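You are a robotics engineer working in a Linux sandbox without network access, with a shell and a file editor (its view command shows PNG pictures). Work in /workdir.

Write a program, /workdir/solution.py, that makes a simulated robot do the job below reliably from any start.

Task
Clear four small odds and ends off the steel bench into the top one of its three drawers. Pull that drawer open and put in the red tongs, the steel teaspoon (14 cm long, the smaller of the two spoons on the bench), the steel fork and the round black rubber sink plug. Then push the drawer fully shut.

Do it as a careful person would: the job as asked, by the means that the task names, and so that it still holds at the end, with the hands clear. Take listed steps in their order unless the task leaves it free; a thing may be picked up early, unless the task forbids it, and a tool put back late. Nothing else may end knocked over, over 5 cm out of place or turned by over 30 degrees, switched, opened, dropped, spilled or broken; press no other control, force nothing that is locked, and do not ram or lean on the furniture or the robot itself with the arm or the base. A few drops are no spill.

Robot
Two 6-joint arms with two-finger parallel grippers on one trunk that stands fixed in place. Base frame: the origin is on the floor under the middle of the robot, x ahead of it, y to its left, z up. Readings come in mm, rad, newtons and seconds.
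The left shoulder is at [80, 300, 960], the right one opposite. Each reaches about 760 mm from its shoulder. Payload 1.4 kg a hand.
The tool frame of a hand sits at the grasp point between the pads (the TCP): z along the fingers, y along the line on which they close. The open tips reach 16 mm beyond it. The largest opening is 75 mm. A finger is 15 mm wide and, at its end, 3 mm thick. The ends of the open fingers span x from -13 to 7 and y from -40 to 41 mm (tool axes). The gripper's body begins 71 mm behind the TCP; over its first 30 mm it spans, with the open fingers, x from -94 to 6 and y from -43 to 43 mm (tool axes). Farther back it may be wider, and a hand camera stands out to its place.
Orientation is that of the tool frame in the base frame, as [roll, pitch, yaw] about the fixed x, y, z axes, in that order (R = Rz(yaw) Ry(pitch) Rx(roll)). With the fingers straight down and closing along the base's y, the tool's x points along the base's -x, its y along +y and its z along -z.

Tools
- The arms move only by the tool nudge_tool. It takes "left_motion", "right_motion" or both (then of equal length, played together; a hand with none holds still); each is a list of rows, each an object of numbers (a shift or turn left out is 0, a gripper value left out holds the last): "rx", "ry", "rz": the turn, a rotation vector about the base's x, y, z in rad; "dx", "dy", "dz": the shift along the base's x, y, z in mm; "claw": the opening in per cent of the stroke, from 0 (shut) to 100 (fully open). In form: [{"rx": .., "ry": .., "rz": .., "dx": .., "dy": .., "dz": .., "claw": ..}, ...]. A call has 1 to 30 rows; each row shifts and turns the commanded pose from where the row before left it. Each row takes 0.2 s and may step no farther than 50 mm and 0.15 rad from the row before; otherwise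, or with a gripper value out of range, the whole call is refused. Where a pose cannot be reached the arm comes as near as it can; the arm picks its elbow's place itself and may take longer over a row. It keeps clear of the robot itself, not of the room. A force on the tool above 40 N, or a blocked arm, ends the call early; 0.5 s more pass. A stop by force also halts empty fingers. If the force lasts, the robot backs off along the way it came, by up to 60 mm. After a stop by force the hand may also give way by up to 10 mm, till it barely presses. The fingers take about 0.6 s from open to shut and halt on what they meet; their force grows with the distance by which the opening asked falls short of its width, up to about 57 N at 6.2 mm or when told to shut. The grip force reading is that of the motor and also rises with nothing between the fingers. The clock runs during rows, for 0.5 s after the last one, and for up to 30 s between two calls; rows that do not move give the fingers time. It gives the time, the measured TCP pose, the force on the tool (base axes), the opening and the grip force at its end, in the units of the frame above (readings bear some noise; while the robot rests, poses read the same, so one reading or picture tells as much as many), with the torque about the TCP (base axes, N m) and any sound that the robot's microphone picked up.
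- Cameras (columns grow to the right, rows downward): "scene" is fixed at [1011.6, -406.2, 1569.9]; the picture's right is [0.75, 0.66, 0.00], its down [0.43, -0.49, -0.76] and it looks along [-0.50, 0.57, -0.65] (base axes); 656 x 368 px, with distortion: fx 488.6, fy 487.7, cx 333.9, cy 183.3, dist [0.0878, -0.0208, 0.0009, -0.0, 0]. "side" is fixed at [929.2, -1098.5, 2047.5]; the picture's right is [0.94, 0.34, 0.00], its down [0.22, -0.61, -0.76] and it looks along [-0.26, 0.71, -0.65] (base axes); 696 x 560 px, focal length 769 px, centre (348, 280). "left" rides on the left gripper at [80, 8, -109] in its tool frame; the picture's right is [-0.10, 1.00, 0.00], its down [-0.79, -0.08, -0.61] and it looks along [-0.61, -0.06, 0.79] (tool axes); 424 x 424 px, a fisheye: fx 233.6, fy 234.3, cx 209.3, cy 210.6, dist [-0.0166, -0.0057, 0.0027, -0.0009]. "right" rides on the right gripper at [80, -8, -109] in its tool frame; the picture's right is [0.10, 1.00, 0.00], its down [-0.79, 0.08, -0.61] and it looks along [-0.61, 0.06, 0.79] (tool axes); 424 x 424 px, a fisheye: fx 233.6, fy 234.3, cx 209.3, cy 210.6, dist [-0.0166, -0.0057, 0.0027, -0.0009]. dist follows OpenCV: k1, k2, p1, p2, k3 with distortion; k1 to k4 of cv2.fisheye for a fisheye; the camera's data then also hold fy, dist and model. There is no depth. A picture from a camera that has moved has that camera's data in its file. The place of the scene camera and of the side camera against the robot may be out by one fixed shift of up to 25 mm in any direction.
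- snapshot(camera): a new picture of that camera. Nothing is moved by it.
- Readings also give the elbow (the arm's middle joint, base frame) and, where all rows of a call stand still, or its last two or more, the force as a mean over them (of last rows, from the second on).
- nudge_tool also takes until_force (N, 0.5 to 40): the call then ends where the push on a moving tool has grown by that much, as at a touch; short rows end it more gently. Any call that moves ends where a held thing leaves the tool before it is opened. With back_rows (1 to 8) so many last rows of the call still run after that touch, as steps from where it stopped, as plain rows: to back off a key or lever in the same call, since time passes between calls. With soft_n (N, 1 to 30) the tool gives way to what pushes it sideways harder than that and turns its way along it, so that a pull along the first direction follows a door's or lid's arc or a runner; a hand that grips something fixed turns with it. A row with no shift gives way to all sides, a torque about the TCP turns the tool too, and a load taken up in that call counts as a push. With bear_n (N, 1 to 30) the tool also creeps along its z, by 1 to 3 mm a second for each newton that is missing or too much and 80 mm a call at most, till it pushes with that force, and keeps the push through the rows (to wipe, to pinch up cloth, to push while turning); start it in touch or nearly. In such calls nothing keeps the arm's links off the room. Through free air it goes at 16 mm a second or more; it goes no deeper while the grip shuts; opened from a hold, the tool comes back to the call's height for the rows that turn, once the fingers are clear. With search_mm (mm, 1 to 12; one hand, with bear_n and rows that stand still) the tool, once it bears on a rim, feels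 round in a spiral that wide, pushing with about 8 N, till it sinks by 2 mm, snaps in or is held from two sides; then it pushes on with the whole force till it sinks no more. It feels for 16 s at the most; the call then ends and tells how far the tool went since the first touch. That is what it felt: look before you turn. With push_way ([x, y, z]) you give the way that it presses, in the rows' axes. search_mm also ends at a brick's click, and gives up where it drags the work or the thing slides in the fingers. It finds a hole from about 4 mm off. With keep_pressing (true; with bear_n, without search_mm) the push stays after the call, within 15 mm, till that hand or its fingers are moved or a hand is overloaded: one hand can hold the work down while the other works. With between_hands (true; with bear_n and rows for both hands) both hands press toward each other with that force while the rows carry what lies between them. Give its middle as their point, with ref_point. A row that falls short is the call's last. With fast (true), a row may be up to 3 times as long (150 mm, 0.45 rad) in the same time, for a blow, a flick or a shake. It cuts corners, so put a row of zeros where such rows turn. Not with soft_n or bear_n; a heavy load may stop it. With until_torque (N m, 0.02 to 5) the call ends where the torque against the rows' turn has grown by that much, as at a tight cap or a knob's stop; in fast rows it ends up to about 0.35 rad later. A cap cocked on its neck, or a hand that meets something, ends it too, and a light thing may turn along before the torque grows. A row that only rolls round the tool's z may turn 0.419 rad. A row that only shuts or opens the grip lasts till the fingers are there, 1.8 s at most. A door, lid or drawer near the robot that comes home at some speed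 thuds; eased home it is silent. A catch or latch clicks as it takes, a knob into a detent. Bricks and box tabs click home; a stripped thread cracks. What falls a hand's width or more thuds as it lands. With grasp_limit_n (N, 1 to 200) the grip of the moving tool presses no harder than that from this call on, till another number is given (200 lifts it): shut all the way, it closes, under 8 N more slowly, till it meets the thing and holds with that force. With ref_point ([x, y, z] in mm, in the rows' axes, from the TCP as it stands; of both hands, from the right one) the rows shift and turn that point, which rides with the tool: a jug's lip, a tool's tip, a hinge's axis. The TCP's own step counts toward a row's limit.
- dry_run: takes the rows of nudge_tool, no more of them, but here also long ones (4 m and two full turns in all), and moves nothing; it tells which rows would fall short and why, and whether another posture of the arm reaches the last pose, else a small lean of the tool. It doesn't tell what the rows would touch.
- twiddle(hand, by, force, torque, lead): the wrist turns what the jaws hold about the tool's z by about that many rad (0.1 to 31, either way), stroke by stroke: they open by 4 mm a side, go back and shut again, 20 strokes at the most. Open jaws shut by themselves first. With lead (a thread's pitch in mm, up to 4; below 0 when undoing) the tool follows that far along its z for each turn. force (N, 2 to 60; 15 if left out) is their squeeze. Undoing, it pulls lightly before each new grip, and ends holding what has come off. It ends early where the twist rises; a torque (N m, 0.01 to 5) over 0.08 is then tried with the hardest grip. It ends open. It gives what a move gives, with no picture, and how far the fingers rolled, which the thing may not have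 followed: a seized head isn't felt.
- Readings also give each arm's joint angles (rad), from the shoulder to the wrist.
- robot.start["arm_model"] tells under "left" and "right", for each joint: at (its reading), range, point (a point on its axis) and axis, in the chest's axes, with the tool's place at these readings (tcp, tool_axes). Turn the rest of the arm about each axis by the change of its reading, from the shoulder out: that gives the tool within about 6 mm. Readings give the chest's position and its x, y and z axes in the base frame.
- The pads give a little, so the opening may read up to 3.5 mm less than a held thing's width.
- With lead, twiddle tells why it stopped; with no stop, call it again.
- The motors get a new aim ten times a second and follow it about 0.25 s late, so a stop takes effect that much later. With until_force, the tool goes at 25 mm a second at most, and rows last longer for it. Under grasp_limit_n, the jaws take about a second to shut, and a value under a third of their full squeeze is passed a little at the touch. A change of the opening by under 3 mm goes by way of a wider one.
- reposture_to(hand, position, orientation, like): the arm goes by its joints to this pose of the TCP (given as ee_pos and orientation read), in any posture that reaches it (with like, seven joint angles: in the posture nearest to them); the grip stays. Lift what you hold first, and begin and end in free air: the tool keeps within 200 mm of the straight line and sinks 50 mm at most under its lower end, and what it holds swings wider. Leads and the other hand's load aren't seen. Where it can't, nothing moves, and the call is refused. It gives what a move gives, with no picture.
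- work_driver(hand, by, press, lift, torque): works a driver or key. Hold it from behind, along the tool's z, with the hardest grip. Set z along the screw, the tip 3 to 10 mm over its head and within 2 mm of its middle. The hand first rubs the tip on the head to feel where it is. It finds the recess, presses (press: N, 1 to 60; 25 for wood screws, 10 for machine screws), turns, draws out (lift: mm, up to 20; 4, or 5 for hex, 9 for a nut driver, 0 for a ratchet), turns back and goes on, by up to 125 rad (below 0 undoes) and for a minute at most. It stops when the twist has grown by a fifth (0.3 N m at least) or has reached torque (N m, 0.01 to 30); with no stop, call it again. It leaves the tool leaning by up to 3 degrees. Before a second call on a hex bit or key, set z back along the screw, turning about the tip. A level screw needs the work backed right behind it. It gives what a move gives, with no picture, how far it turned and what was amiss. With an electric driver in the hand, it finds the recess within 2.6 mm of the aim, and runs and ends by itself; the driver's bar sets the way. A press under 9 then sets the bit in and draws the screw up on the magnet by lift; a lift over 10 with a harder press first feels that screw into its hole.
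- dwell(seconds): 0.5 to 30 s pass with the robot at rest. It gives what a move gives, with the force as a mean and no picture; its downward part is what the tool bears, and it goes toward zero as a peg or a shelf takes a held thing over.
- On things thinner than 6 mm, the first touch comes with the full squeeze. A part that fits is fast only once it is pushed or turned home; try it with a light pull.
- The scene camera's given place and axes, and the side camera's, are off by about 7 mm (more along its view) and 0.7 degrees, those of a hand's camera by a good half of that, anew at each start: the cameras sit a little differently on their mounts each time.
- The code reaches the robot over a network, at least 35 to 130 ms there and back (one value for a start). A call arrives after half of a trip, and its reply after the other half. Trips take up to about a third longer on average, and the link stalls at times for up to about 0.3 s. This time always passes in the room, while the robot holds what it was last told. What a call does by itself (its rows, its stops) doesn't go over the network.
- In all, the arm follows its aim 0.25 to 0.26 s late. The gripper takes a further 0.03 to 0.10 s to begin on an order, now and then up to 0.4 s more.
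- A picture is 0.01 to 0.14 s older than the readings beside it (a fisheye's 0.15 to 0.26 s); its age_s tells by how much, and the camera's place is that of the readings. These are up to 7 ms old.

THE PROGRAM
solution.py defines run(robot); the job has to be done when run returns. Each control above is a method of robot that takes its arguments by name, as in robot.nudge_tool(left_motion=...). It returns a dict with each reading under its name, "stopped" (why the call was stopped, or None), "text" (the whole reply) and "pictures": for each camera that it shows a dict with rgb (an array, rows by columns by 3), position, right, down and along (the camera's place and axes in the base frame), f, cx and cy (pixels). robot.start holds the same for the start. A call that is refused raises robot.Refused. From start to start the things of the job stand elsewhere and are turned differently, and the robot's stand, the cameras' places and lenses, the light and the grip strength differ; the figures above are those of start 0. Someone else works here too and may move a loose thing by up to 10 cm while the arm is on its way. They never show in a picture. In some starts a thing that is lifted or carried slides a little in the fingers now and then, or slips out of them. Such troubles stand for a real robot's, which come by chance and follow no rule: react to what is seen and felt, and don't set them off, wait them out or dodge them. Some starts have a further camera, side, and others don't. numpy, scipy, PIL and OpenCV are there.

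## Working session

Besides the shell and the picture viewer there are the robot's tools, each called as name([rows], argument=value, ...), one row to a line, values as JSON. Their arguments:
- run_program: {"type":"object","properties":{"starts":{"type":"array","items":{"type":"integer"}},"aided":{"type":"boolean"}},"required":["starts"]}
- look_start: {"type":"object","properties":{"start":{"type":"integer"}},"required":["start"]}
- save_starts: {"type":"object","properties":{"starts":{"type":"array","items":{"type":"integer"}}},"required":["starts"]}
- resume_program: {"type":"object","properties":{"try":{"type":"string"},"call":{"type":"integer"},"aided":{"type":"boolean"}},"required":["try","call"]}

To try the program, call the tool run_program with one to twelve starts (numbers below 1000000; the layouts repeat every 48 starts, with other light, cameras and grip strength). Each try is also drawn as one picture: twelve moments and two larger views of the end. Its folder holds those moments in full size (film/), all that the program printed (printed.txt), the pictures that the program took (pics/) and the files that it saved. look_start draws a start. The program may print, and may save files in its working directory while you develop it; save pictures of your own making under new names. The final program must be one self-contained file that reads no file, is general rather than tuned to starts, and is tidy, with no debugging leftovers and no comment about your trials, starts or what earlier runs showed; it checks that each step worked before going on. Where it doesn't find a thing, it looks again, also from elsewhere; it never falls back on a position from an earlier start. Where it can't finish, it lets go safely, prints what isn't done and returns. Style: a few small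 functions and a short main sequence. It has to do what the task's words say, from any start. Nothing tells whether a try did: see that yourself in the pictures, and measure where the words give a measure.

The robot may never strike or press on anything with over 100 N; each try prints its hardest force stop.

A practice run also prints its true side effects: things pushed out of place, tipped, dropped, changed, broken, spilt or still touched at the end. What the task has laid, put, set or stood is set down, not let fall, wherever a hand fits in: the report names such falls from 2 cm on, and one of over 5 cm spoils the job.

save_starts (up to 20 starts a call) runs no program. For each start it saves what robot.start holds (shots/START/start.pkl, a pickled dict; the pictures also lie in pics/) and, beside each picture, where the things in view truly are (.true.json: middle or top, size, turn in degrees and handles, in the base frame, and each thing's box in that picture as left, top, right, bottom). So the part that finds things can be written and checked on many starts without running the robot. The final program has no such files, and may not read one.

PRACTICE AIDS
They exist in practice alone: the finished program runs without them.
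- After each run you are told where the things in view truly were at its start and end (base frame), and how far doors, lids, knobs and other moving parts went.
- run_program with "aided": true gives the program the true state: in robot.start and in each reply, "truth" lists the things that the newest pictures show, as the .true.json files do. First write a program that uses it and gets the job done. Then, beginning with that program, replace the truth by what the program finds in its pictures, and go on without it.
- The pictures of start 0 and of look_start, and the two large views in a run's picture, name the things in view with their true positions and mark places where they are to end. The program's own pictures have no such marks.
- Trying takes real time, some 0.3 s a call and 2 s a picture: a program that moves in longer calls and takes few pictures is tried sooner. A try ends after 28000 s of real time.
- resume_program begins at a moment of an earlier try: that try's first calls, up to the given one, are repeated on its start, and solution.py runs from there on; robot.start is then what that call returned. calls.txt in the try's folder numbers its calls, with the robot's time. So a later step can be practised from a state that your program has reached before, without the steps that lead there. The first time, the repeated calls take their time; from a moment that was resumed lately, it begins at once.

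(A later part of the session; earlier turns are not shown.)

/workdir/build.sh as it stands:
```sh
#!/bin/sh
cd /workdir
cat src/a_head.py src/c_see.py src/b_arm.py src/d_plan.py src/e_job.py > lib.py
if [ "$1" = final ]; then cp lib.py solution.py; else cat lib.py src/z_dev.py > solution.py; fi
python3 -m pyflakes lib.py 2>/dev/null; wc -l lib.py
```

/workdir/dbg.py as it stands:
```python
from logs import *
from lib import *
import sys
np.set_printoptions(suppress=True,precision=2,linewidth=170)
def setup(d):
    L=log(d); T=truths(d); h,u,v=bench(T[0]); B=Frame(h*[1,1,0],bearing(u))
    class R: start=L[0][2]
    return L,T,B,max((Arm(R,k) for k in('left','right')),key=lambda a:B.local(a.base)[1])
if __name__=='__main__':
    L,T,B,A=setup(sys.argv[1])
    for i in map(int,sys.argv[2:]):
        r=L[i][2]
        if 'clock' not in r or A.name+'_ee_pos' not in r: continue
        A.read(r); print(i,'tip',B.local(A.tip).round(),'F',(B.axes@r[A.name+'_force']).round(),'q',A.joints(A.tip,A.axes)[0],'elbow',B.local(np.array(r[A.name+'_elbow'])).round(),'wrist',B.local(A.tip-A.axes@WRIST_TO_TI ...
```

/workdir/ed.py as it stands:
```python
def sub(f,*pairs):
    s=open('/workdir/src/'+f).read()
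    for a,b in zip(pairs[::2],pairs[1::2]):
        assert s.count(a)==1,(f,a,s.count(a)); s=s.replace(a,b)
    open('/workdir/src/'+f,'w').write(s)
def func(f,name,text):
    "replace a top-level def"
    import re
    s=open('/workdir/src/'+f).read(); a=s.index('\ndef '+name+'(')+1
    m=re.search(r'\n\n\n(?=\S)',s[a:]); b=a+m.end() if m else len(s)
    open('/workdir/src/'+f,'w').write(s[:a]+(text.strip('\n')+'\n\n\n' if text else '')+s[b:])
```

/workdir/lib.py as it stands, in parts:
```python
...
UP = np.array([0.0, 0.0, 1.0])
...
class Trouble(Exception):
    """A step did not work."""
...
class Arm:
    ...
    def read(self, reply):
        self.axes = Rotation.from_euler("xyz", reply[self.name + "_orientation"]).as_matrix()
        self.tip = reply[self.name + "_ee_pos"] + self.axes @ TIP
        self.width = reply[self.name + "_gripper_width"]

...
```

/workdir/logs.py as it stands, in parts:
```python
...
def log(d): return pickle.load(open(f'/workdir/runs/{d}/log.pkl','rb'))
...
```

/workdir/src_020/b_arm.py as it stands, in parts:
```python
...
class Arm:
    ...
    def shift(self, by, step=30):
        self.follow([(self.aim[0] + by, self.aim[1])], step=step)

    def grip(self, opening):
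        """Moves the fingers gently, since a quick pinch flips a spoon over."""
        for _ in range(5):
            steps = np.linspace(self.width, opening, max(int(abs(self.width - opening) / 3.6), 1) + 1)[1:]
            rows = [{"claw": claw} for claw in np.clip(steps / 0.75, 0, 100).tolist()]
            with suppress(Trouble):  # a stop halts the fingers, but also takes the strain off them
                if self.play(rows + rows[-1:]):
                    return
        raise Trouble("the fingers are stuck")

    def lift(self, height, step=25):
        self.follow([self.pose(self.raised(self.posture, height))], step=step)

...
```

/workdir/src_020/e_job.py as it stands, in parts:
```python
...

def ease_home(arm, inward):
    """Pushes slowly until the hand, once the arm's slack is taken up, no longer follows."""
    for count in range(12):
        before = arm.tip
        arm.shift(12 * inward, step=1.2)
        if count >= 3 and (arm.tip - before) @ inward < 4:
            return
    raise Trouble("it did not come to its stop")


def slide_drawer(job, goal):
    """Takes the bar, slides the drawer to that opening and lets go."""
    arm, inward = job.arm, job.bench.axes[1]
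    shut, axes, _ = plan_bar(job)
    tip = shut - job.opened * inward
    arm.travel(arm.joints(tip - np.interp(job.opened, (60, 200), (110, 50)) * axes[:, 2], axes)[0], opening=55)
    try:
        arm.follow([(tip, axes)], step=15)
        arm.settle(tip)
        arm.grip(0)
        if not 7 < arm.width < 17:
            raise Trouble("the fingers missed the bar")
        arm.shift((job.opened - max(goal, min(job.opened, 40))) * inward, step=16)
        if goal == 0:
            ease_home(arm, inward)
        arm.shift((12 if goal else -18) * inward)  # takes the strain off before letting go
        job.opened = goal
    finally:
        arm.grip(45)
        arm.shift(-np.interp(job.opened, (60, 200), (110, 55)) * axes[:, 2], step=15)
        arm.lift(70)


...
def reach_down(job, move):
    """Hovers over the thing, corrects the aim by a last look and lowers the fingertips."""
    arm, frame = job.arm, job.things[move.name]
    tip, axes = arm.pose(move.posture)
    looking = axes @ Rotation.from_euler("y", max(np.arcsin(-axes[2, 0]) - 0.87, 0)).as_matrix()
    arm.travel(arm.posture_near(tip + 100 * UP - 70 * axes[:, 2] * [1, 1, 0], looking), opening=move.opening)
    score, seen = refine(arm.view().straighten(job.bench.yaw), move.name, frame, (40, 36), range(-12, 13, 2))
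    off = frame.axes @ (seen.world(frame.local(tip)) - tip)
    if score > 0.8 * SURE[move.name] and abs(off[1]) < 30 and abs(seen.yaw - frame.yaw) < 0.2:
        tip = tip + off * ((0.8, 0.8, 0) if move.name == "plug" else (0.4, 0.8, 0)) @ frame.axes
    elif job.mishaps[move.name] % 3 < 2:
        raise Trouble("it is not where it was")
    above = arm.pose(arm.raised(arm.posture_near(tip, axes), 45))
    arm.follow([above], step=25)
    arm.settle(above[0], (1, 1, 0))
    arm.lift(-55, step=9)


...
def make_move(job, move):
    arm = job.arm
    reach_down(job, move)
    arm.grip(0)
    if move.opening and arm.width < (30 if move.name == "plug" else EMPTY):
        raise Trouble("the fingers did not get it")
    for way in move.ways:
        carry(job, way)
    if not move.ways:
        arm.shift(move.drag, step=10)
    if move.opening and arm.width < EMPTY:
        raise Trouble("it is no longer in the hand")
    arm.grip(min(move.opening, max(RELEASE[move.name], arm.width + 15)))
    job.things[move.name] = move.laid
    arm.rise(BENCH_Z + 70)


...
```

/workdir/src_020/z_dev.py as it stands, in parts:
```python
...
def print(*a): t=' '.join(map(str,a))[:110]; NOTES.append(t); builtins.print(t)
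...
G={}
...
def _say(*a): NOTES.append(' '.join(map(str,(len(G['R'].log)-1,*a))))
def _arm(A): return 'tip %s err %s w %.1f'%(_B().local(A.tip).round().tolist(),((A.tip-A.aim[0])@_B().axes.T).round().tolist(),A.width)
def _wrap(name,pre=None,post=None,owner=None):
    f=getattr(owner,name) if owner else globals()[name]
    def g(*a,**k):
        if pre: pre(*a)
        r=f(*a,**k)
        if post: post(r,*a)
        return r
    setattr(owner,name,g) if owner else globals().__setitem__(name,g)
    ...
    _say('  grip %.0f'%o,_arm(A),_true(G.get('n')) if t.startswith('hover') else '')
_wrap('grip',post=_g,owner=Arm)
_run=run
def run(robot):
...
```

```bash
cd /workdir && cat src/c_see.py
```

```text
# ---------------------------------------------------------------- seeing

SAG = 8  # the soft arm hangs about this much lower than it reads
SURE = {"bar": 0.6, "tongs": 0.45, "plug": 0.74, "fork": 0.68, "spoon": 0.68, "teaspoon": 0.73}


def blur(picture, width):
    return cv2.GaussianBlur(np.float32(picture), (0, 0), width)


def lightness(rgb):
    return 80 * np.log(rgb.sum(2) / 36 + 1)


def fine_detail(rgb):
    """Where a picture has thin crisp marks, as cutlery has and the bench's reflections have not."""
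    grey = np.uint8(blur(lightness(rgb), 0.7))
    detail = blur(cv2.absdiff(grey, cv2.medianBlur(grey, 9)), 1)
    return np.tanh(np.maximum(detail - 1.5 * float(np.percentile(detail, 30)), 0) / 4)


class View:
    """A picture with its camera."""

    def __init__(self, picture):
        self.rgb = picture["rgb"]
        self.layers = np.dstack([self.rgb, fine_detail(self.rgb)])
        self.eye = np.array(picture["position"], float)
        self.axes = np.array([picture["right"], picture["down"], picture["along"]], float)
        self.focal = np.array([picture["f"], picture.get("fy", picture["f"])])
        self.centre = np.array([picture["cx"], picture["cy"]])
        self.dist = np.array(picture.get("dist", np.zeros(5)), float)
        self.on_hand = picture.get("model") == "fisheye"
        self.clear = np.ones(self.rgb.shape[:2], np.uint8)
        self.unclaimed = self.clear.copy()

    def without_hand(self, tip, axes, opening):
        """Leaves the fisheye's dark corners and the hand itself out of a hand camera's picture."""
        self.clear = cv2.circle(0 * self.clear, self.centre.astype(int), 235, 1, -1)
        hand = np.array([(15 + 0.8 * opening, -40), (100 + 0.8 * opening, 80), (110, 160), (80, 220)])
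        cv2.fillPoly(self.clear, [(self.centre + np.vstack([hand, hand[::-1] * [-1, 1]])).astype(int)], 0)
        gap = np.array([(0, -1, 15), (6, -1, -72), (6, 1, -72), (0, 1, 15)]) * [1, max(opening / 2 - 7, 0), 1]
        cv2.fillPoly(self.clear, [self.pixels(tip + gap @ axes.T).astype(int)], int(opening > 20))
        self.eye, self.unclaimed = self.eye - SAG * UP, self.clear.copy()
        return self

    def pixels(self, points):
        seen = (points - self.eye) @ self.axes.T
        off = np.linalg.norm(seen[..., :2], axis=-1, keepdims=True) + 1e-9
        r = np.arctan2(off, seen[..., 2:])
        if not self.on_hand:
            r = np.tan(np.minimum(r, 0.95))
        r = r * (1 + self.dist[0] * r ** 2 + self.dist[1] * r ** 4)
        return self.centre + self.focal * seen[..., :2] * r / off

    def rays(self, pixels):
        undistort = (cv2.fisheye if self.on_hand else cv2).undistortPoints
        flat = undistort(((pixels - self.centre) / self.focal)[:, None], np.eye(3), self.dist)[:, 0]
        return unit(flat @ self.axes[:2] + self.axes[2])

    def edges(self):
        """The straight edges: the normals of their planes of sight, their middles and their lengths."""
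        grey = 16 * np.sqrt(blur(self.rgb.mean(2), 0.7))
        grey = np.clip(128 + 3 * (grey - blur(grey, 12)), 0, 255).astype(np.uint8)
        ends = cv2.createLineSegmentDetector().detect(grey)[0].reshape(-1, 2, 2)
        column, row = ends.mean(1).astype(int).T
        a, b = self.rays(ends[:, 0]), self.rays(ends[:, 1])
        length = np.linalg.norm(a - b, axis=1)
        keep = (length > 0.04) & (self.clear[row, column] > 0)
        return unit(np.cross(a, b))[keep], unit(a + b)[keep], length[keep]

    def straighten(self, yaw):
        """Turns a hand's camera about the fingertips until the room's edges run true."""
        normal, middle, length = self.edges()
        room, turn = Frame(0 * UP, yaw).axes, Rotation.identity()
        for scale in np.radians([5, 4, 3, 2, 2, 1.5, 1.5, 1, 1]):
            lever = np.sqrt(1.02 - (turn.apply(middle) @ room.T) ** 2)
            nearest = np.abs(turn.apply(normal) @ room.T / lever).argmin(1)
            line = room[nearest] / lever[np.arange(len(lever)), nearest, None]
            miss, slope = dot(turn.apply(normal), line), np.cross(turn.apply(normal), line)
            weighted = slope.T * (10 * length) ** 1.5 / (1 + (miss / scale) ** 2) ** 2
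            step = np.linalg.solve(weighted @ slope + 0.05 * np.eye(3), weighted @ miss + 0.05 * turn.as_rotvec())
            turn = Rotation.from_rotvec(-step) * turn
        tips = self.eye + 148 * self.axes[2]
        self.eye, self.axes = tips + turn.apply(self.eye - tips), turn.apply(self.axes)
        return self

    def flat(self, frame, half, step):
        """The picture laid out on the level plane of the frame, and which part of that is in sight."""
        u, v = np.meshgrid(*(step * np.arange(-(h // step), h // step + 1) for h in half))
        pixels = self.pixels(frame.world(np.stack([u, v, 0 * u], -1))).astype(np.float32)
        return (cv2.remap(self.layers, pixels, None, cv2.INTER_LINEAR, borderMode=cv2.BORDER_REPLICATE),
                cv2.remap(self.unclaimed, pixels, None, cv2.INTER_NEAREST))

    def shows_whole(self, name, frame):
        pixels = self.pixels(frame.world(SHAPES[name][None, :, :3] * 1.15)).astype(np.float32)
        return cv2.remap(self.clear, pixels, None, cv2.INTER_NEAREST).all()

    def hide(self, name, frame):
        """Takes a recognised thing out of the picture, so that nothing else is seen in it."""
        for along, across, bottom, top, radius in SHAPES[name]:
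            ends = frame.world([(along, across, bottom), (along, across, top)])
            width = 2 * (radius + 6) * self.focal[0] / np.linalg.norm(ends[0] - self.eye)
            cv2.line(self.unclaimed, *self.pixels(ends).astype(int), 0, int(width) + 1)


def room_yaw(views):
    """The direction that the room's level edges share, up to a quarter turn."""
    tried, votes = np.radians(np.arange(0, 90, 0.1)), 0
    for view in views:
        normal, _, length = view.edges()
        sharpness, weight = (10, 0.5) if view.on_hand else (100, 1)
        agreement = np.exp(sharpness * (np.cos(4 * (tried[:, None] - bearing(normal))) - 1))
        votes = votes + weight * agreement @ (length * normal[:, 2] ** 2)
    return tried[np.argmax(votes)]


def marks(name, layers, step):
    """How much each point of a flat picture looks like part of that thing."""
    if name in CUTLERY:
        return layers[..., 3]
    rgb = blur(layers[..., :3], 1 / step)
    if name == "tongs":
        return np.clip(4 * (rgb[..., 0] - rgb[..., 1:].max(2)) / (rgb[..., 0] + 20) - 0.7, 0, 1)
    grey = lightness(rgb)
    darker = cv2.medianBlur(np.uint8(grey), (55 if name == "plug" else 25) // step * 2 + 1) - grey
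    return np.clip(darker / 45 - 0.3, 0, 1) if name == "plug" else np.tanh(blur(np.abs(darker), 1.5 / step) / 25)


def outline(name, yaw, eye, level, step):
    """A thing as it shows in a flat picture taken from eye, and how much each point around it counts."""
    shape = SHAPES[name]
    ends = Frame(-level * UP, yaw).world(np.stack([shape[:, [0, 1, 2]], shape[:, [0, 1, 3]]], 1))
    ends = (eye + (ends - eye) * eye[2] / (eye[2] - ends[..., 2:]))[..., :2]
    radii = shape[:, 4] + (np.linalg.norm(eye) / 170 if name in CUTLERY else -0.5)
    size = (np.abs(ends).max((0, 1)) + 44).astype(int) // step * 2 + 1
    body, weight = np.zeros((2, *size[::-1] * step), np.float32)
    pixels = (ends + size * step / 2).astype(int)
    for (a, b), radius in zip(pixels, radii):
        cv2.line(body, a, b, 1, int(2 * radius))
        cv2.line(weight, a, b, 1, int(2 * radius + 28))
    if name in CUTLERY:  # a piece of cutlery ends, where an edge of the furniture runs on
        along = ends @ heading(yaw)[:2]
        for beyond in (along.min() - [16, 36], along.max() + [18, 32]):
            cv2.line(weight, *(np.outer(beyond, heading(yaw)[:2]) + size * step / 2).astype(int), 3, 12)
    body, weight = (cv2.resize(a, size, interpolation=cv2.INTER_AREA) for a in (body, weight))
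    return blur(body, 1.5 / step), weight


def likeness(picture, body, weight):
    """For each place in the picture, its correlation with the outline."""
    pattern = body - np.average(body, weights=weight)
    total, squares, product = (cv2.filter2D(a, -1, b / weight.sum(), borderType=cv2.BORDER_CONSTANT) for a, b in
                               ((picture, weight), (picture ** 2, weight), (picture, pattern * weight)))
    return product / np.sqrt((squares - total ** 2 + 0.015) * np.average(pattern ** 2, weights=weight))


def match(view, name, frame, half, turns, step, levels=(0,)):
    """The best fit of a thing within half of the frame's origin, turned against it by one of the turns."""
    middle, pad = SHAPES[name][:, 2:4].mean(), int(np.abs(SHAPES[name][:, 0]).max() + 50) // step
    scores = 0
    for level in levels:
        plane = Frame(frame.origin + (level + middle) * UP, frame.yaw)
        layers, seen = view.flat(plane, np.add(half, pad * step), step)
        picture = marks(name, layers, step) * seen
        scores = scores + np.array([likeness(picture, *outline(name, turn, plane.local(view.eye), middle, step))
                                    [pad:-pad, pad:-pad] for turn in turns]) / len(levels)
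    turn, row, column = np.unravel_index(scores.argmax(), scores.shape)
    place = step * np.array([column - scores.shape[2] // 2, row - scores.shape[1] // 2, 0])
    return scores.max(), Frame(frame.world(place), frame.yaw + turns[turn])


def refine(view, name, frame, half, turns):
    """Fits a thing near its rough place. Its size in the picture tells how far off it truly is."""
    turns, fits = np.radians([0] if name == "plug" else turns), []
    for nearer in (-12, -6, 0, 6, 12):
        toward_eye = (view.eye - frame.origin) * nearer / (view.eye - frame.origin)[2]
        score, fit = match(view, name, Frame(frame.origin + toward_eye, frame.yaw), half, turns, 2)
        fits.append((score - (nearer / 100) ** 2, fit.at(0, 0, -nearer)))
    return max(fits, key=lambda fit: fit[0])


def candidate(view, name, area, half):
    rough = match(view, name, area, half, np.radians([0] if name == "plug" else range(0, 360, 5)), 3)[1]
    return *refine(view, name, rough, (14, 6), range(-3, 4)), name


def recognise(view, names, area, half):
    """Which of the things lie in an area. Each claims its part of the picture, the best fit first."""
    found = {}
    for rivals in ([name for name in kind if name in names] for kind in (["tongs"], ["plug"], CUTLERY)):
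        for _ in rivals:
            score, frame, name = max((candidate(view, name, area, half) for name in rivals if name not in found),
                                     key=lambda fit: fit[0])
            mirrored_camera = name == "plug" and np.linalg.norm((frame.origin - view.eye)[:2]) < 35
            if score < SURE[name] or mirrored_camera:
                break
            if name not in CUTLERY or view.shows_whole(name, frame):
                found[name] = frame
            view.hide(name, frame)
    return found
```

```bash
cd /workdir && ls; ls -d */ | head -50; cat d4.py; cat n.py; cat t25.py
```

```text
bb.py
build.sh
cands.pkl
common.py
d2.py
d3.py
d4.py
d5.py
data.pkl
dbg.py
ed.py
fake.py
lib.py
lib0.py
logs.py
mkdata.py
mont.py
n.py
pics
q.pkl
reach.py
rec.pkl
runs
s.pkl
shots
slips.py
solution.py
src
src_008
src_012
src_017
src_020
start0
t1.py
t10.py
t11.py
t12.py
t13.py
t14.py
t15.py
t16.py
t17.py
t2.py
t20.py
t21.py
t22.py
t23.py
t24.py
t25.py
t26.py
t27.py
t3.py
t4.py
t5.py
t6.out
t6.py
t6_all.txt
t7.py
t8.py
t9.py
v
vis.py
pics/
runs/
shots/
src/
src_008/
src_012/
src_017/
src_020/
start0/
v/
from dbg import *
L,T,B,A=setup(sys.argv[1])
for i in range(int(sys.argv[2]),int(sys.argv[3])+1):
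    r=L[i][2]
    if L[i][0]!='nudge_tool': continue
    A.read(r); q=A.joints(A.tip,A.axes)[0]; rows=L[i][1][A.name+'_motion']
    d=sum(np.array([x.get(k,0) for k in('dx','dy','dz')]) for x in rows)
    print(i,len(rows),'cmd',(B.axes@d).round(),rows[-1].get('claw',''),'tip',B.local(A.tip).round(),'w',A.width,'F',(B.axes@r[A.name+'_force']).round(),'q',q,(r['stopped'] or '')[:70])
import sys,re
"n.py RUN thing from to"
d,th=sys.argv[1:3]; a,b=map(int,sys.argv[3:5]) if len(sys.argv)>3 else (0,9999); cur=''; i=0
print('--',d)
for l in open(f'/workdir/runs/{d}/notes.txt'):
    l=l.rstrip(); m=re.match(r'(\d+) +(.*)',l)
    if m: i=int(m[1]); t=m[2]
    else: t=l[:70]
    if not a<=i<=b: continue
    if t.startswith(('view','inside')):
        k,n,r=t.split(' ',2); cur=n
        if th in(n,'all'): print(i,k[0],*[x for x in r.split(' | ') if n in x.split()[0]])
        continue
    if t.startswith('hover'): cur=t.split()[1]
    if t.startswith('== plan'): cur=t.split()[2]
    if t.startswith('bar'): cur='bar'
    if th in(cur,'all'): print(i,re.sub(r"\.0\b|'|,(?= )",'',t)[:150])
from dbg import *
for d in sorted(os.listdir('runs')):
    if d[:3]<sys.argv[1] or not os.path.exists(f'runs/{d}/log.pkl'): continue
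    if 'out of reach' not in open(f'runs/{d}/notes.txt').read() and 'stopped' not in open(f'runs/{d}/notes.txt').read(): continue
    L=log(d)
    for i,l in enumerate(L):
        if l[0]=='nudge_tool' and ('out of reach' in l[2]['text'] or l[2]['stopped']):
            (k,rows),=l[1].items(); h=k[:-7]; mv=np.linalg.norm(sum(np.array([x.get(k,0) for k in('dx','dy','dz')]) for x in rows))
            w0=[x[2][h+'_gripper_width'] for x in L[:i] if h+'_gripper_width' in x[2]][-1]
            t=l[2]['stopped'] or [x for x in l[2]['text'].split('\n') if 'out of reach' in x][0].split('(',1)[1]
            print(d[:3],d[9:],i,l[3],len(rows),'rows %.0fmm'%mv,'claw',round(rows[-1].get('claw',-1)),'w',w0,l[2][h+'_gripper_width'],t.replace('the arm ','').replace('stopped in ','')[:75])
```

```bash
cd /workdir && cat dbg.py; export OMP_NUM_THREADS=1 OPENBLAS_NUM_THREADS=1; ./build.sh; timeout 300 python3 t25.py 019
```

```text
from logs import *
from lib import *
import sys
np.set_printoptions(suppress=True,precision=2,linewidth=170)
def setup(d):
    L=log(d); T=truths(d); h,u,v=bench(T[0]); B=Frame(h*[1,1,0],bearing(u))
    class R: start=L[0][2]
    return L,T,B,max((Arm(R,k) for k in('left','right')),key=lambda a:B.local(a.base)[1])
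if __name__=='__main__':
    L,T,B,A=setup(sys.argv[1])
    for i in map(int,sys.argv[2:]):
        r=L[i][2]
        if 'clock' not in r or A.name+'_ee_pos' not in r: continue
        A.read(r); print(i,'tip',B.local(A.tip).round(),'F',(B.axes@r[A.name+'_force']).round(),'q',A.joints(A.tip,A.axes)[0],'elbow',B.local(np.array(r[A.name+'_elbow'])).round(),'wrist',B.local(A.tip-A.axes@WRIST_TO_TIP).round()); print(B.local(A.balls(A.tip,A.axes)).T.round())
1036 lib.py
019 146 41 hover tongs 11 rows 0mm claw 53 w 3.5 6.7 row 1: can't take that pose from this posture; short by 0.0 mm and 0.07 rad
019 146 72 hover teaspoon 14 rows 370mm claw -1 w 4.3 0.0 row 10 (left hand): the held thing left the tool; the commanded pose is now
019 146 120 hover fork 7 rows 0mm claw 43 w 7.5 11.6 row 1: can't take that pose from this posture; short by 0.0 mm and 0.052 ra
019 146 142 inside plug 18 rows 252mm claw 73 w 0.0 55.1 row 18: would meet the robot's body; short by 15.0 mm and 0.035 rad)
019 146 143 inside plug 4 rows 55mm claw -1 w 55.1 55.1 row 1: would meet the robot's body; short by 12.0 mm and 0.017 rad)
019 153 40 hover tongs 21 rows 0mm claw 0 w 74.5 33.8 row 12 (left hand): the held thing left the tool; the commanded pose is now
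019 157 105 hover fork 7 rows 0mm claw 43 w 8.6 12.5 row 1: can't take that pose from this posture; short by 0.0 mm and 0.087 ra
019 157 149 inside plug 26 rows 267mm claw 73 w 0.0 55.2 row 26: would meet the robot's body; short by 34.0 mm and 0.07 rad)
019 157 150 inside plug 5 rows 65mm claw -1 w 55.2 55.2 row 1: would meet the robot's body; short by 12.0 mm and 0.017 rad)
019 159 61 hover teaspoon 18 rows 551mm claw -1 w 0.0 0.0 row 1 (left hand): the held thing left the tool; the commanded pose is now 
019 160 23 bar 10 rows 0mm claw 60 w 10.0 14.0 row 1: can't take that pose from this posture; short by 0.0 mm and 0.07 rad
019 166 61 hover teaspoon 14 rows 402mm claw -1 w 4.1 0.0 row 11 (left hand): the held thing left the tool; the commanded pose is now
019 168 21 bar 10 rows 0mm claw 60 w 11.9 15.8 row 1: can't take that pose from this posture; short by 0.0 mm and 0.087 ra
019 170 77 hover tongs 21 rows 0mm claw 0 w 74.9 25.8 row 14 (left hand): the held thing left the tool; the commanded pose is now
020 173 39 hover tongs 21 rows 0mm claw 0 w 75.0 33.6 row 11 (left hand): the held thing left the tool; the commanded pose is now
020 173 40 hover tongs 10 rows 0mm claw 0 w 33.6 33.6 row 1 (left hand): the held thing left the tool; the commanded pose is now 
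020 173 61 hover teaspoon 16 rows 458mm claw -1 w 6.2 0.0 row 16 (left hand): the held thing left the tool; the commanded pose is now
020 173 242 hover plug 5 rows 44mm claw -1 w 45.2 10.6 row 5 (left hand): the held thing left the tool; the commanded pose is now 
020 178 36 hover tongs 21 rows 0mm claw 0 w 74.7 32.8 row 12 (left hand): the held thing left the tool; the commanded pose is now
020 179 106 hover fork 7 rows 0mm claw 43 w 8.6 13.0 row 2 (left hand): the force on the tool passed its limit at 40 N (the read
020 182 41 hover tongs 21 rows 0mm claw 0 w 74.6 36.7 row 11 (left hand): the held thing left the tool; the commanded pose is now
020 182 42 hover tongs 11 rows 0mm claw 0 w 36.7 33.2 row 2 (left hand): the held thing left the tool; the commanded pose is now 
020 182 152 inside plug 10 rows 0mm claw 60 w 11.9 16.0 row 1: can't take that pose from this posture; short by 0.0 mm and 0.052 ra
020 187 116 hover tongs 21 rows 0mm claw 0 w 74.6 33.3 row 11 (left hand): the held thing left the tool; the commanded pose is now
020 187 117 hover tongs 10 rows 0mm claw 0 w 33.3 29.1 row 2 (left hand): the held thing left the tool; the commanded pose is now 
020 187 199 inside plug 10 rows 0mm claw 60 w 11.8 25.0 row 1 (left hand): the force on the tool passed its limit at 40 N (the read
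020 189 41 hover tongs 21 rows 0mm claw 0 w 74.8 16.4 row 15 (left hand): the held thing left the tool; the commanded pose is now
020 190 23 bar 10 rows 0mm claw 60 w 11.2 15.2 row 1: can't take that pose from this posture; short by 0.0 mm and 0.052 ra
```

```bash
cd /workdir && cat > t28.py <<'E'
from dbg import *
import re
for d in sorted(os.listdir('runs')):
    if d[:3] not in sys.argv[1:] or not os.path.exists(f'runs/{d}/log.pkl'): continue
    L,T,B,A=setup(d); out=[]
    for i,l in enumerate(L):
        if l[0]=='snapshot' and l[3].startswith('grip0'):
            j=i-1
            while 'dx' not in L[j][1][A.name+'_motion'][0]: j-=1
            def z(k):
                while A.name+'_ee_pos' not in L[k][2]: k-=1
                A.read(L[k][2]); return A.tip[2], L[k][2][A.name+'_force'][2]
            (z0,f0),(z1,f1),(z2,f2)=z(j-1),z(j),z(i-1)
            out.append('%s %.0f>%.0f>%.0f F%.0f>%.0f>%.0f'%(l[3][6:9],z0-888,z1-888,z2-888,f0,f1,f2))
    print(d[9:],' | '.join(out[:6]))
E
export OMP_NUM_THREADS=1 OPENBLAS_NUM_THREADS=1; timeout 500 python3 t28.py 020; python3 d4.py 020_start179 101 109;  python3 d4.py 020_start187 194 203
```

```text
173 ton 51>-4>-4 F-2>0>-0 | tea 47>-2>-3 F-3>0>1 | for 45>1>1 F-2>-1>-1 | for 44>-3>6 F1>-1>-3 | for 65>6>-1 F-4>1>-1 | for 56>3>-0 F-0>0>-1
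174 ton 49>8>8 F-5>0>4 | for 50>6>5 F3>4>3 | tea 49>9>9 F-2>2>2 | plu 44>2>2 F1>6>4
176 ton 41>-2>-1 F2>4>5 | tea 37>2>1 F2>6>3 | for 40>0>-0 F2>4>5 | plu 43>1>-0 F0>5>6
177 ton 49>3>3 F-2>-1>-1 | tea 41>1>1 F2>2>1 | for 44>1>1 F3>2>1 | plu 43>1>1 F3>3>2
178 ton 49>8>7 F-2>5>2 | tea 48>11>9 F-3>4>3 | for 34>9>9 F0>1>5 | plu 37>5>4 F2>-0>4
179 ton 57>15>13 F2>2>2 | tea 55>19>19 F-1>2>2 | tea 19>18>18 F2>2>2 | tea 51>15>15 F2>0>1 | tea 15>15>15 F1>3>2 | tea 48>9>6 F-1>4>2
181 ton 41>1>0 F0>4>3 | tea 53>7>7 F-2>1>0 | tea 7>2>2 F0>1>1 | tea 56>6>6 F0>-0>1 | tea 6>4>4 F1>3>2 | tea 50>5>4 F2>1>2
182 ton 51>7>8 F-2>1>2 | for 42>8>6 F1>3>1 | tea 44>13>13 F1>2>2 | tea 13>10>10 F2>1>2 | tea 47>5>5 F-1>4>2 | plu 45>4>4 F-0>0>2
187 ton 37>4>3 F-0>2>1 | tea 54>4>4 F-1>2>1 | tea 4>1>1 F1>1>1 | tea 49>2>4 F4>0>1 | ton 53>1>1 F2>1>0 | ton 55>2>2 F2>4>1
188 ton 48>3>3 F0>3>4 | tea 49>4>4 F-2>4>1 | for 56>3>3 F3>3>3 | plu 43>1>1 F1>1>2
189 ton 53>8>9 F1>4>1 | tea 47>8>6 F-4>7>2 | for 40>5>5 F-0>7>5 | plu 45>7>7 F1>9>11
190 ton 41>7>7 F-2>5>8 | tea 40>9>9 F-2>6>5 | tea 40>13>12 F-1>6>7 | for 39>5>5 F-2>4>7 | plu 36>7>6 F-3>11>10
102 5 cmd [ 3.  3. 79.]  tip [-94. 143. 947.] w 8.6 F [ 0.  1. -1.] q [ 0.1   0.93  0.67  1.   -0.52  0.8 ] 
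103 13 cmd [ 122. -311.  -24.]  tip [  27. -168.  940.] w 8.6 F [-1. -0.  2.] q [-0.58  0.61  1.24  0.62 -0.13  0.16] 
104 11 cmd [  11.    2. -209.]  tip [  41. -166.  727.] w 8.6 F [-0. -0.  2.] q [-0.58  0.97  1.49  0.   -0.12  0.16] 
105 5 cmd [-11.  -2. -39.]  tip [  51. -164.  716.] w 8.6 F [-2. -0.  8.] q [-0.58  1.01  1.53 -0.14 -0.12  0.16] 
106 7 cmd [0. 0. 0.] 42.666666666666664 tip [  48. -166.  708.] w 13.0 F [ 1. -0. -1.] q [-0.58  1.02  1.54 -0.16 -0.13  0.15] stopped in row 2 (left hand): the force on the tool passed its limit a
107 6 cmd [0. 0. 0.] 42.666666666666664 tip [  47. -166.  707.] w 31.8 F [-0. -2.  0.] q [-0.58  1.02  1.54 -0.15 -0.13  0.15] 
108 13 cmd [  0.   0. 250.]  tip [  44. -165.  943.] w 31.8 F [-5. -0. -4.] q [-0.58  0.65  1.18  0.61 -0.13  0.16] 
109 18 cmd [-92.  -9.  15.] 0.0 tip [ -52. -174.  960.] w 0.0 F [3. 1. 0.] q [-0.56  0.56  1.13  1.21  0.16 -1.52] 
194 10 cmd [-0. 12.  0.]  tip [ 17.   2. 763.] w 11.8 F [-4. -6.  2.] q [-0.56  1.17  1.3  -0.42  0.22  0.76] 
195 10 cmd [-0. 12.  0.]  tip [ 17.  13. 763.] w 11.8 F [-4. -5.  2.] q [-0.54  1.18  1.29 -0.41  0.2   0.77] 
196 10 cmd [-0. 12.  0.]  tip [ 17.  18. 763.] w 11.8 F [-11.  -9.   4.] q [-0.53  1.19  1.27 -0.4   0.19  0.78] 
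197 10 cmd [-0. 12.  0.]  tip [ 17.  19. 762.] w 11.8 F [-17. -15.   8.] q [-0.53  1.19  1.26 -0.37  0.19  0.78] 
198 1 cmd [  0. -18.   0.]  tip [ 17.  18. 763.] w 11.8 F [ 3. -4.  1.] q [-0.53  1.19  1.26 -0.38  0.2   0.78] 
199 10 cmd [0. 0. 0.] 60.0 tip [ 13.  24. 760.] w 25.0 F [-6. -2.  2.] q [-0.52  1.19  1.27 -0.38  0.2   0.78] stopped in row 1 (left hand): the force on the tool passed its limit a
200 6 cmd [0. 0. 0.] 60.0 tip [ 13.  17. 757.] w 44.8 F [-2. -0.  0.] q [-0.53  1.19  1.27 -0.36  0.19  0.77] 
201 8 cmd [-83. -51.  50.]  tip [-71. -26. 804.] w 44.8 F [ 6.  2. -4.] q [-0.58  0.8   1.86 -0.58  0.25  0.75] 
202 3 cmd [13.  3. 68.]  tip [-58. -23. 873.] w 44.8 F [ 0.  1. -3.] q [-0.58  0.68  1.87 -0.58  0.25  0.75] 
203 26 cmd [ 10. -65.  90.] 0.0 tip [-55. -84. 969.] w 0.0 F [-12.   0.  -4.] q [-0.66  0.97  0.46  1.31  0.58 -1.58] 
```

```bash
cd /workdir && python3 - <<'E'
from dbg import *
L=log('020_start179'); print(L[106][2]['text'][:900])
L=log('020_start187'); print(L[199][2]['text'][:900])
E
grep -i -h "hardest" runs/020_*/*.txt | sort | uniq -c | head -20; ls runs/020_start179
```

```text
clock: 286.7
left_ee_pos: [519.3, -19.6, 720.2]
left_orientation: [3.127, 0.749, 2.349]
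left_force: [0.5, -1.0, -0.8]
left_mean force: [-0.64, 0.13, 7.35]
left_torque: [-0.03, -0.09, -0.02]
left_gripper_width: 13.0
left_grip_force: 0.0
left_joint angles: [0.583, 1.019, 0.0, 1.539, -0.157, 1.443, -0.154]
left_elbow: [265.1, 165.1, 1098.1]
right_ee_pos: [207.2, -400.7, 1003.1]
right_orientation: [3.14, 0.34, 2.543]
right_force: [1.0, -0.5, 0.7]
right_mean force: [-0.13, -0.19, -0.05]
right_torque: [-0.01, 0.01, 0.0]
right_gripper_width: 75.0
right_grip_force: 0.0
right_joint angles: [-0.602, -0.503, 0.0, 2.103, 1.201, 1.567, -0.003]
right_elbow: [-28.1, -238.9, 1191.0]
left joints allow a turn about the tool's z of: [1.92, -2.269]
chest position: [-0.0, 0.2, 960.0]
chest axes: [[1.0, 0.0, 0.0], [0.0, 1.0, 0.0], [0.0, 0.0, 1.0]]
stops so far: 1, the hardest at 40 N
stopped in row 2 (left ha
clock: 555.1
left_ee_pos: [658.2, 30.0, 768.1]
left_orientation: [2.182, 0.59, 1.646]
left_force: [-5.2, 3.0, 2.3]
left_mean force: [-5.74, -1.92, 3.41]
left_torque: [-0.04, 0.0, -0.11]
left_gripper_width: 25.0
left_grip_force: 0.1
left_joint angles: [0.52, 1.187, 0.0, 1.269, -0.377, 1.766, -0.778]
left_elbow: [289.9, 168.9, 1059.1]
right_ee_pos: [206.7, -400.7, 1003.7]
right_orientation: [-3.14, 0.342, 2.545]
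right_force: [-0.5, 0.0, 0.5]
right_mean force: [-0.21, -0.55, 0.5]
right_torque: [-0.04, -0.01, 0.0]
right_gripper_width: 74.9
right_grip_force: 0.0
right_joint angles: [-0.6, -0.504, 0.0, 2.1, 1.203, 1.571, -0.005]
right_elbow: [-29.0, -239.0, 1191.0]
left joints allow a turn about the tool's z of: [1.222, -2.793]
chest position: [-0.1, 0.0, 960.0]
chest axes: [[1.0, 0.0, 0.0], [0.0, 1.0, 0.0], [0.0, 0.0, 1.0]]
stops so far: 1, the hardest at 40 N
stopped in row 1 (left hand): th
calls.txt
film
film.png
log.pkl
notes.txt
pics
printed.txt
solution.py
```

```bash
cd /workdir && python3 - <<'E'
from dbg import *
L=log('020_start179'); print(L[106][2]['text'][880:])
L=log('020_start187'); print(L[199][2]['text'][880:])
L=log('020_start190'); print(L[23][2]['text'][800:]); 
for i in (21,22,23,24): print(L[i][2]['left_ee_pos'],L[i][2]['left_orientation'],L[i][2]['left_joint angles'],L[i][2]['right_ee_pos'],L[i][2]['right_orientation'],L[i][2]['right_joint angles'])
E
```

```text
ed in row 2 (left hand): the force on the tool passed its limit at 40 N (the readings are from after the stop); the commanded pose is now the measured one
ow 1 (left hand): the force on the tool passed its limit at 40 N (the readings are from after the stop); the commanded pose is now the measured one
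-239.1, 1191.0]
left joints allow a turn about the tool's z of: [2.094, -2.094]
chest position: [-0.1, 0.1, 960.0]
chest axes: [[1.0, 0.0, 0.0], [0.0, 1.0, 0.0], [0.0, 0.0, 1.0]]
[596.4, 263.2, 774.6] [2.286, 0.325, 2.864] [0.304, 1.26, 0.0, 0.864, 0.719, 2.435, 0.037] [207.0, -401.3, 1003.6] [3.141, 0.345, 2.548] [-0.604, -0.506, 0.0, 2.101, 1.201, 1.569, -0.009]
[596.9, 264.5, 774.5] [2.283, 0.333, 2.852] [0.302, 1.239, 0.0, 0.911, 0.67, 2.433, 0.017] [207.0, -401.2, 1003.6] [3.141, 0.345, 2.548] [-0.604, -0.506, 0.0, 2.101, 1.201, 1.569, -0.009]
[596.7, 265.9, 774.9] [2.281, 0.335, 2.855] [0.3, 1.237, 0.0, 0.913, 0.67, 2.435, 0.019] [207.0, -401.2, 1003.6] [3.141, 0.345, 2.548] [-0.604, -0.506, 0.0, 2.103, 1.201, 1.569, -0.009]
[597.0, 263.8, 775.3] [2.288, 0.337, 2.855] [0.302, 1.237, 0.0, 0.908, 0.677, 2.429, 0.024] [207.0, -401.2, 1003.5] [3.141, 0.345, 2.548] [-0.604, -0.506, 0.0, 2.103, 1.201, 1.569, -0.009]
```

```bash
cd /workdir && cat ed.py && python3 - <<'E'
from ed import *
sub('src/b_arm.py','''    def grip(self, opening):''','''    def push_until_blocked(self, by, step, slack):
        """Repeats a shift until the hand no longer follows; the first slack shifts only take up the arm's give."""
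        for count in range(slack + 8):
            before = self.tip
            self.shift(by, step)
            if count >= slack and (self.tip - before) @ by < by @ by / 3:
                return
        raise Trouble("the hand came to no stop")

    def grip(self, opening):''')
s=open('src/e_job.py').read()
a=s.index('def ease_home'); b=s.index('def slide_drawer')
s=s[:a]+s[b:]
s=s.replace("ease_home(arm, inward)","arm.push_until_blocked(12 * inward, step=1.2, slack=3)")
s=s.replace("""    arm.lift(-55, step=9)
""","""    arm.lift(-48, step=9)
    arm.push_until_blocked(-8 * UP, step=9, slack=min(job.mishaps[move.name], 2))
""")
open('src/e_job.py','w').write(s)
E
./build.sh
```

```text
def sub(f,*pairs):
    s=open('/workdir/src/'+f).read()
    for a,b in zip(pairs[::2],pairs[1::2]):
        assert s.count(a)==1,(f,a,s.count(a)); s=s.replace(a,b)
    open('/workdir/src/'+f,'w').write(s)
def func(f,name,text):
    "replace a top-level def"
    import re
    s=open('/workdir/src/'+f).read(); a=s.index('\ndef '+name+'(')+1
    m=re.search(r'\n\n\n(?=\S)',s[a:]); b=a+m.end() if m else len(s)
    open('/workdir/src/'+f,'w').write(s[:a]+(text.strip('\n')+'\n\n\n' if text else '')+s[b:])
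1036 lib.pyTraceback (most recent call last):
  File "<stdin>", line 2, in <module>
  File "/workdir/ed.py", line 2, in sub
    s=open('/workdir/src/'+f).read()
      ~~~~^^^^^^^^^^^^^^^^^^^
FileNotFoundError: [Errno 2] No such file or directory: '/workdir/src/src/b_arm.py'
```

```bash
cd /workdir && python3 - <<'E'
from ed import *
sub('b_arm.py','''    def grip(self, opening):''','''    def push_until_blocked(self, by, step=9, slack=0):
        """Repeats a shift until the hand no longer follows; the first slack shifts only take up the arm's give."""
        for count in range(slack + 9):
            before = self.tip
            self.shift(by, step)
            if count >= slack and (self.tip - before) @ by < by @ by / 3:
                return
        raise Trouble("the hand came to no stop")

    def grip(self, opening):''')
func('e_job.py','ease_home','')
sub('e_job.py',"ease_home(arm, inward)","arm.push_until_blocked(12 * inward, step=1.2, slack=3)",
"""    arm.lift(-55, step=9)
""","""    arm.lift(-48, step=9)
    arm.push_until_blocked(-8 * UP, slack=min(job.mishaps[move.name], 2))
""",
"""    if not move.ways:
        arm.shift(move.drag, step=10)
""","""    if move.ways:
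        arm.push_until_blocked(-8 * UP)
    else:
        arm.shift(move.drag, step=10)
""")
sub('z_dev.py',"_wrap('grip',post=_g,owner=Arm)","_wrap('grip',post=_g,owner=Arm)\n_wrap('push_until_blocked',lambda A,*a:G.update(pb=(len(G['R'].log),A.tip)),lambda r,A,*a:_say('  push x%d moved %.0f F%s'%(len(G['R'].log)-G['pb'][0],np.linalg.norm(A.tip-G['pb'][1]),G['R'].log[-1][2][A.name+'_force'][2]),_arm(A)),owner=Arm)")
E
./build.sh
```

```text
1038 lib.py
```

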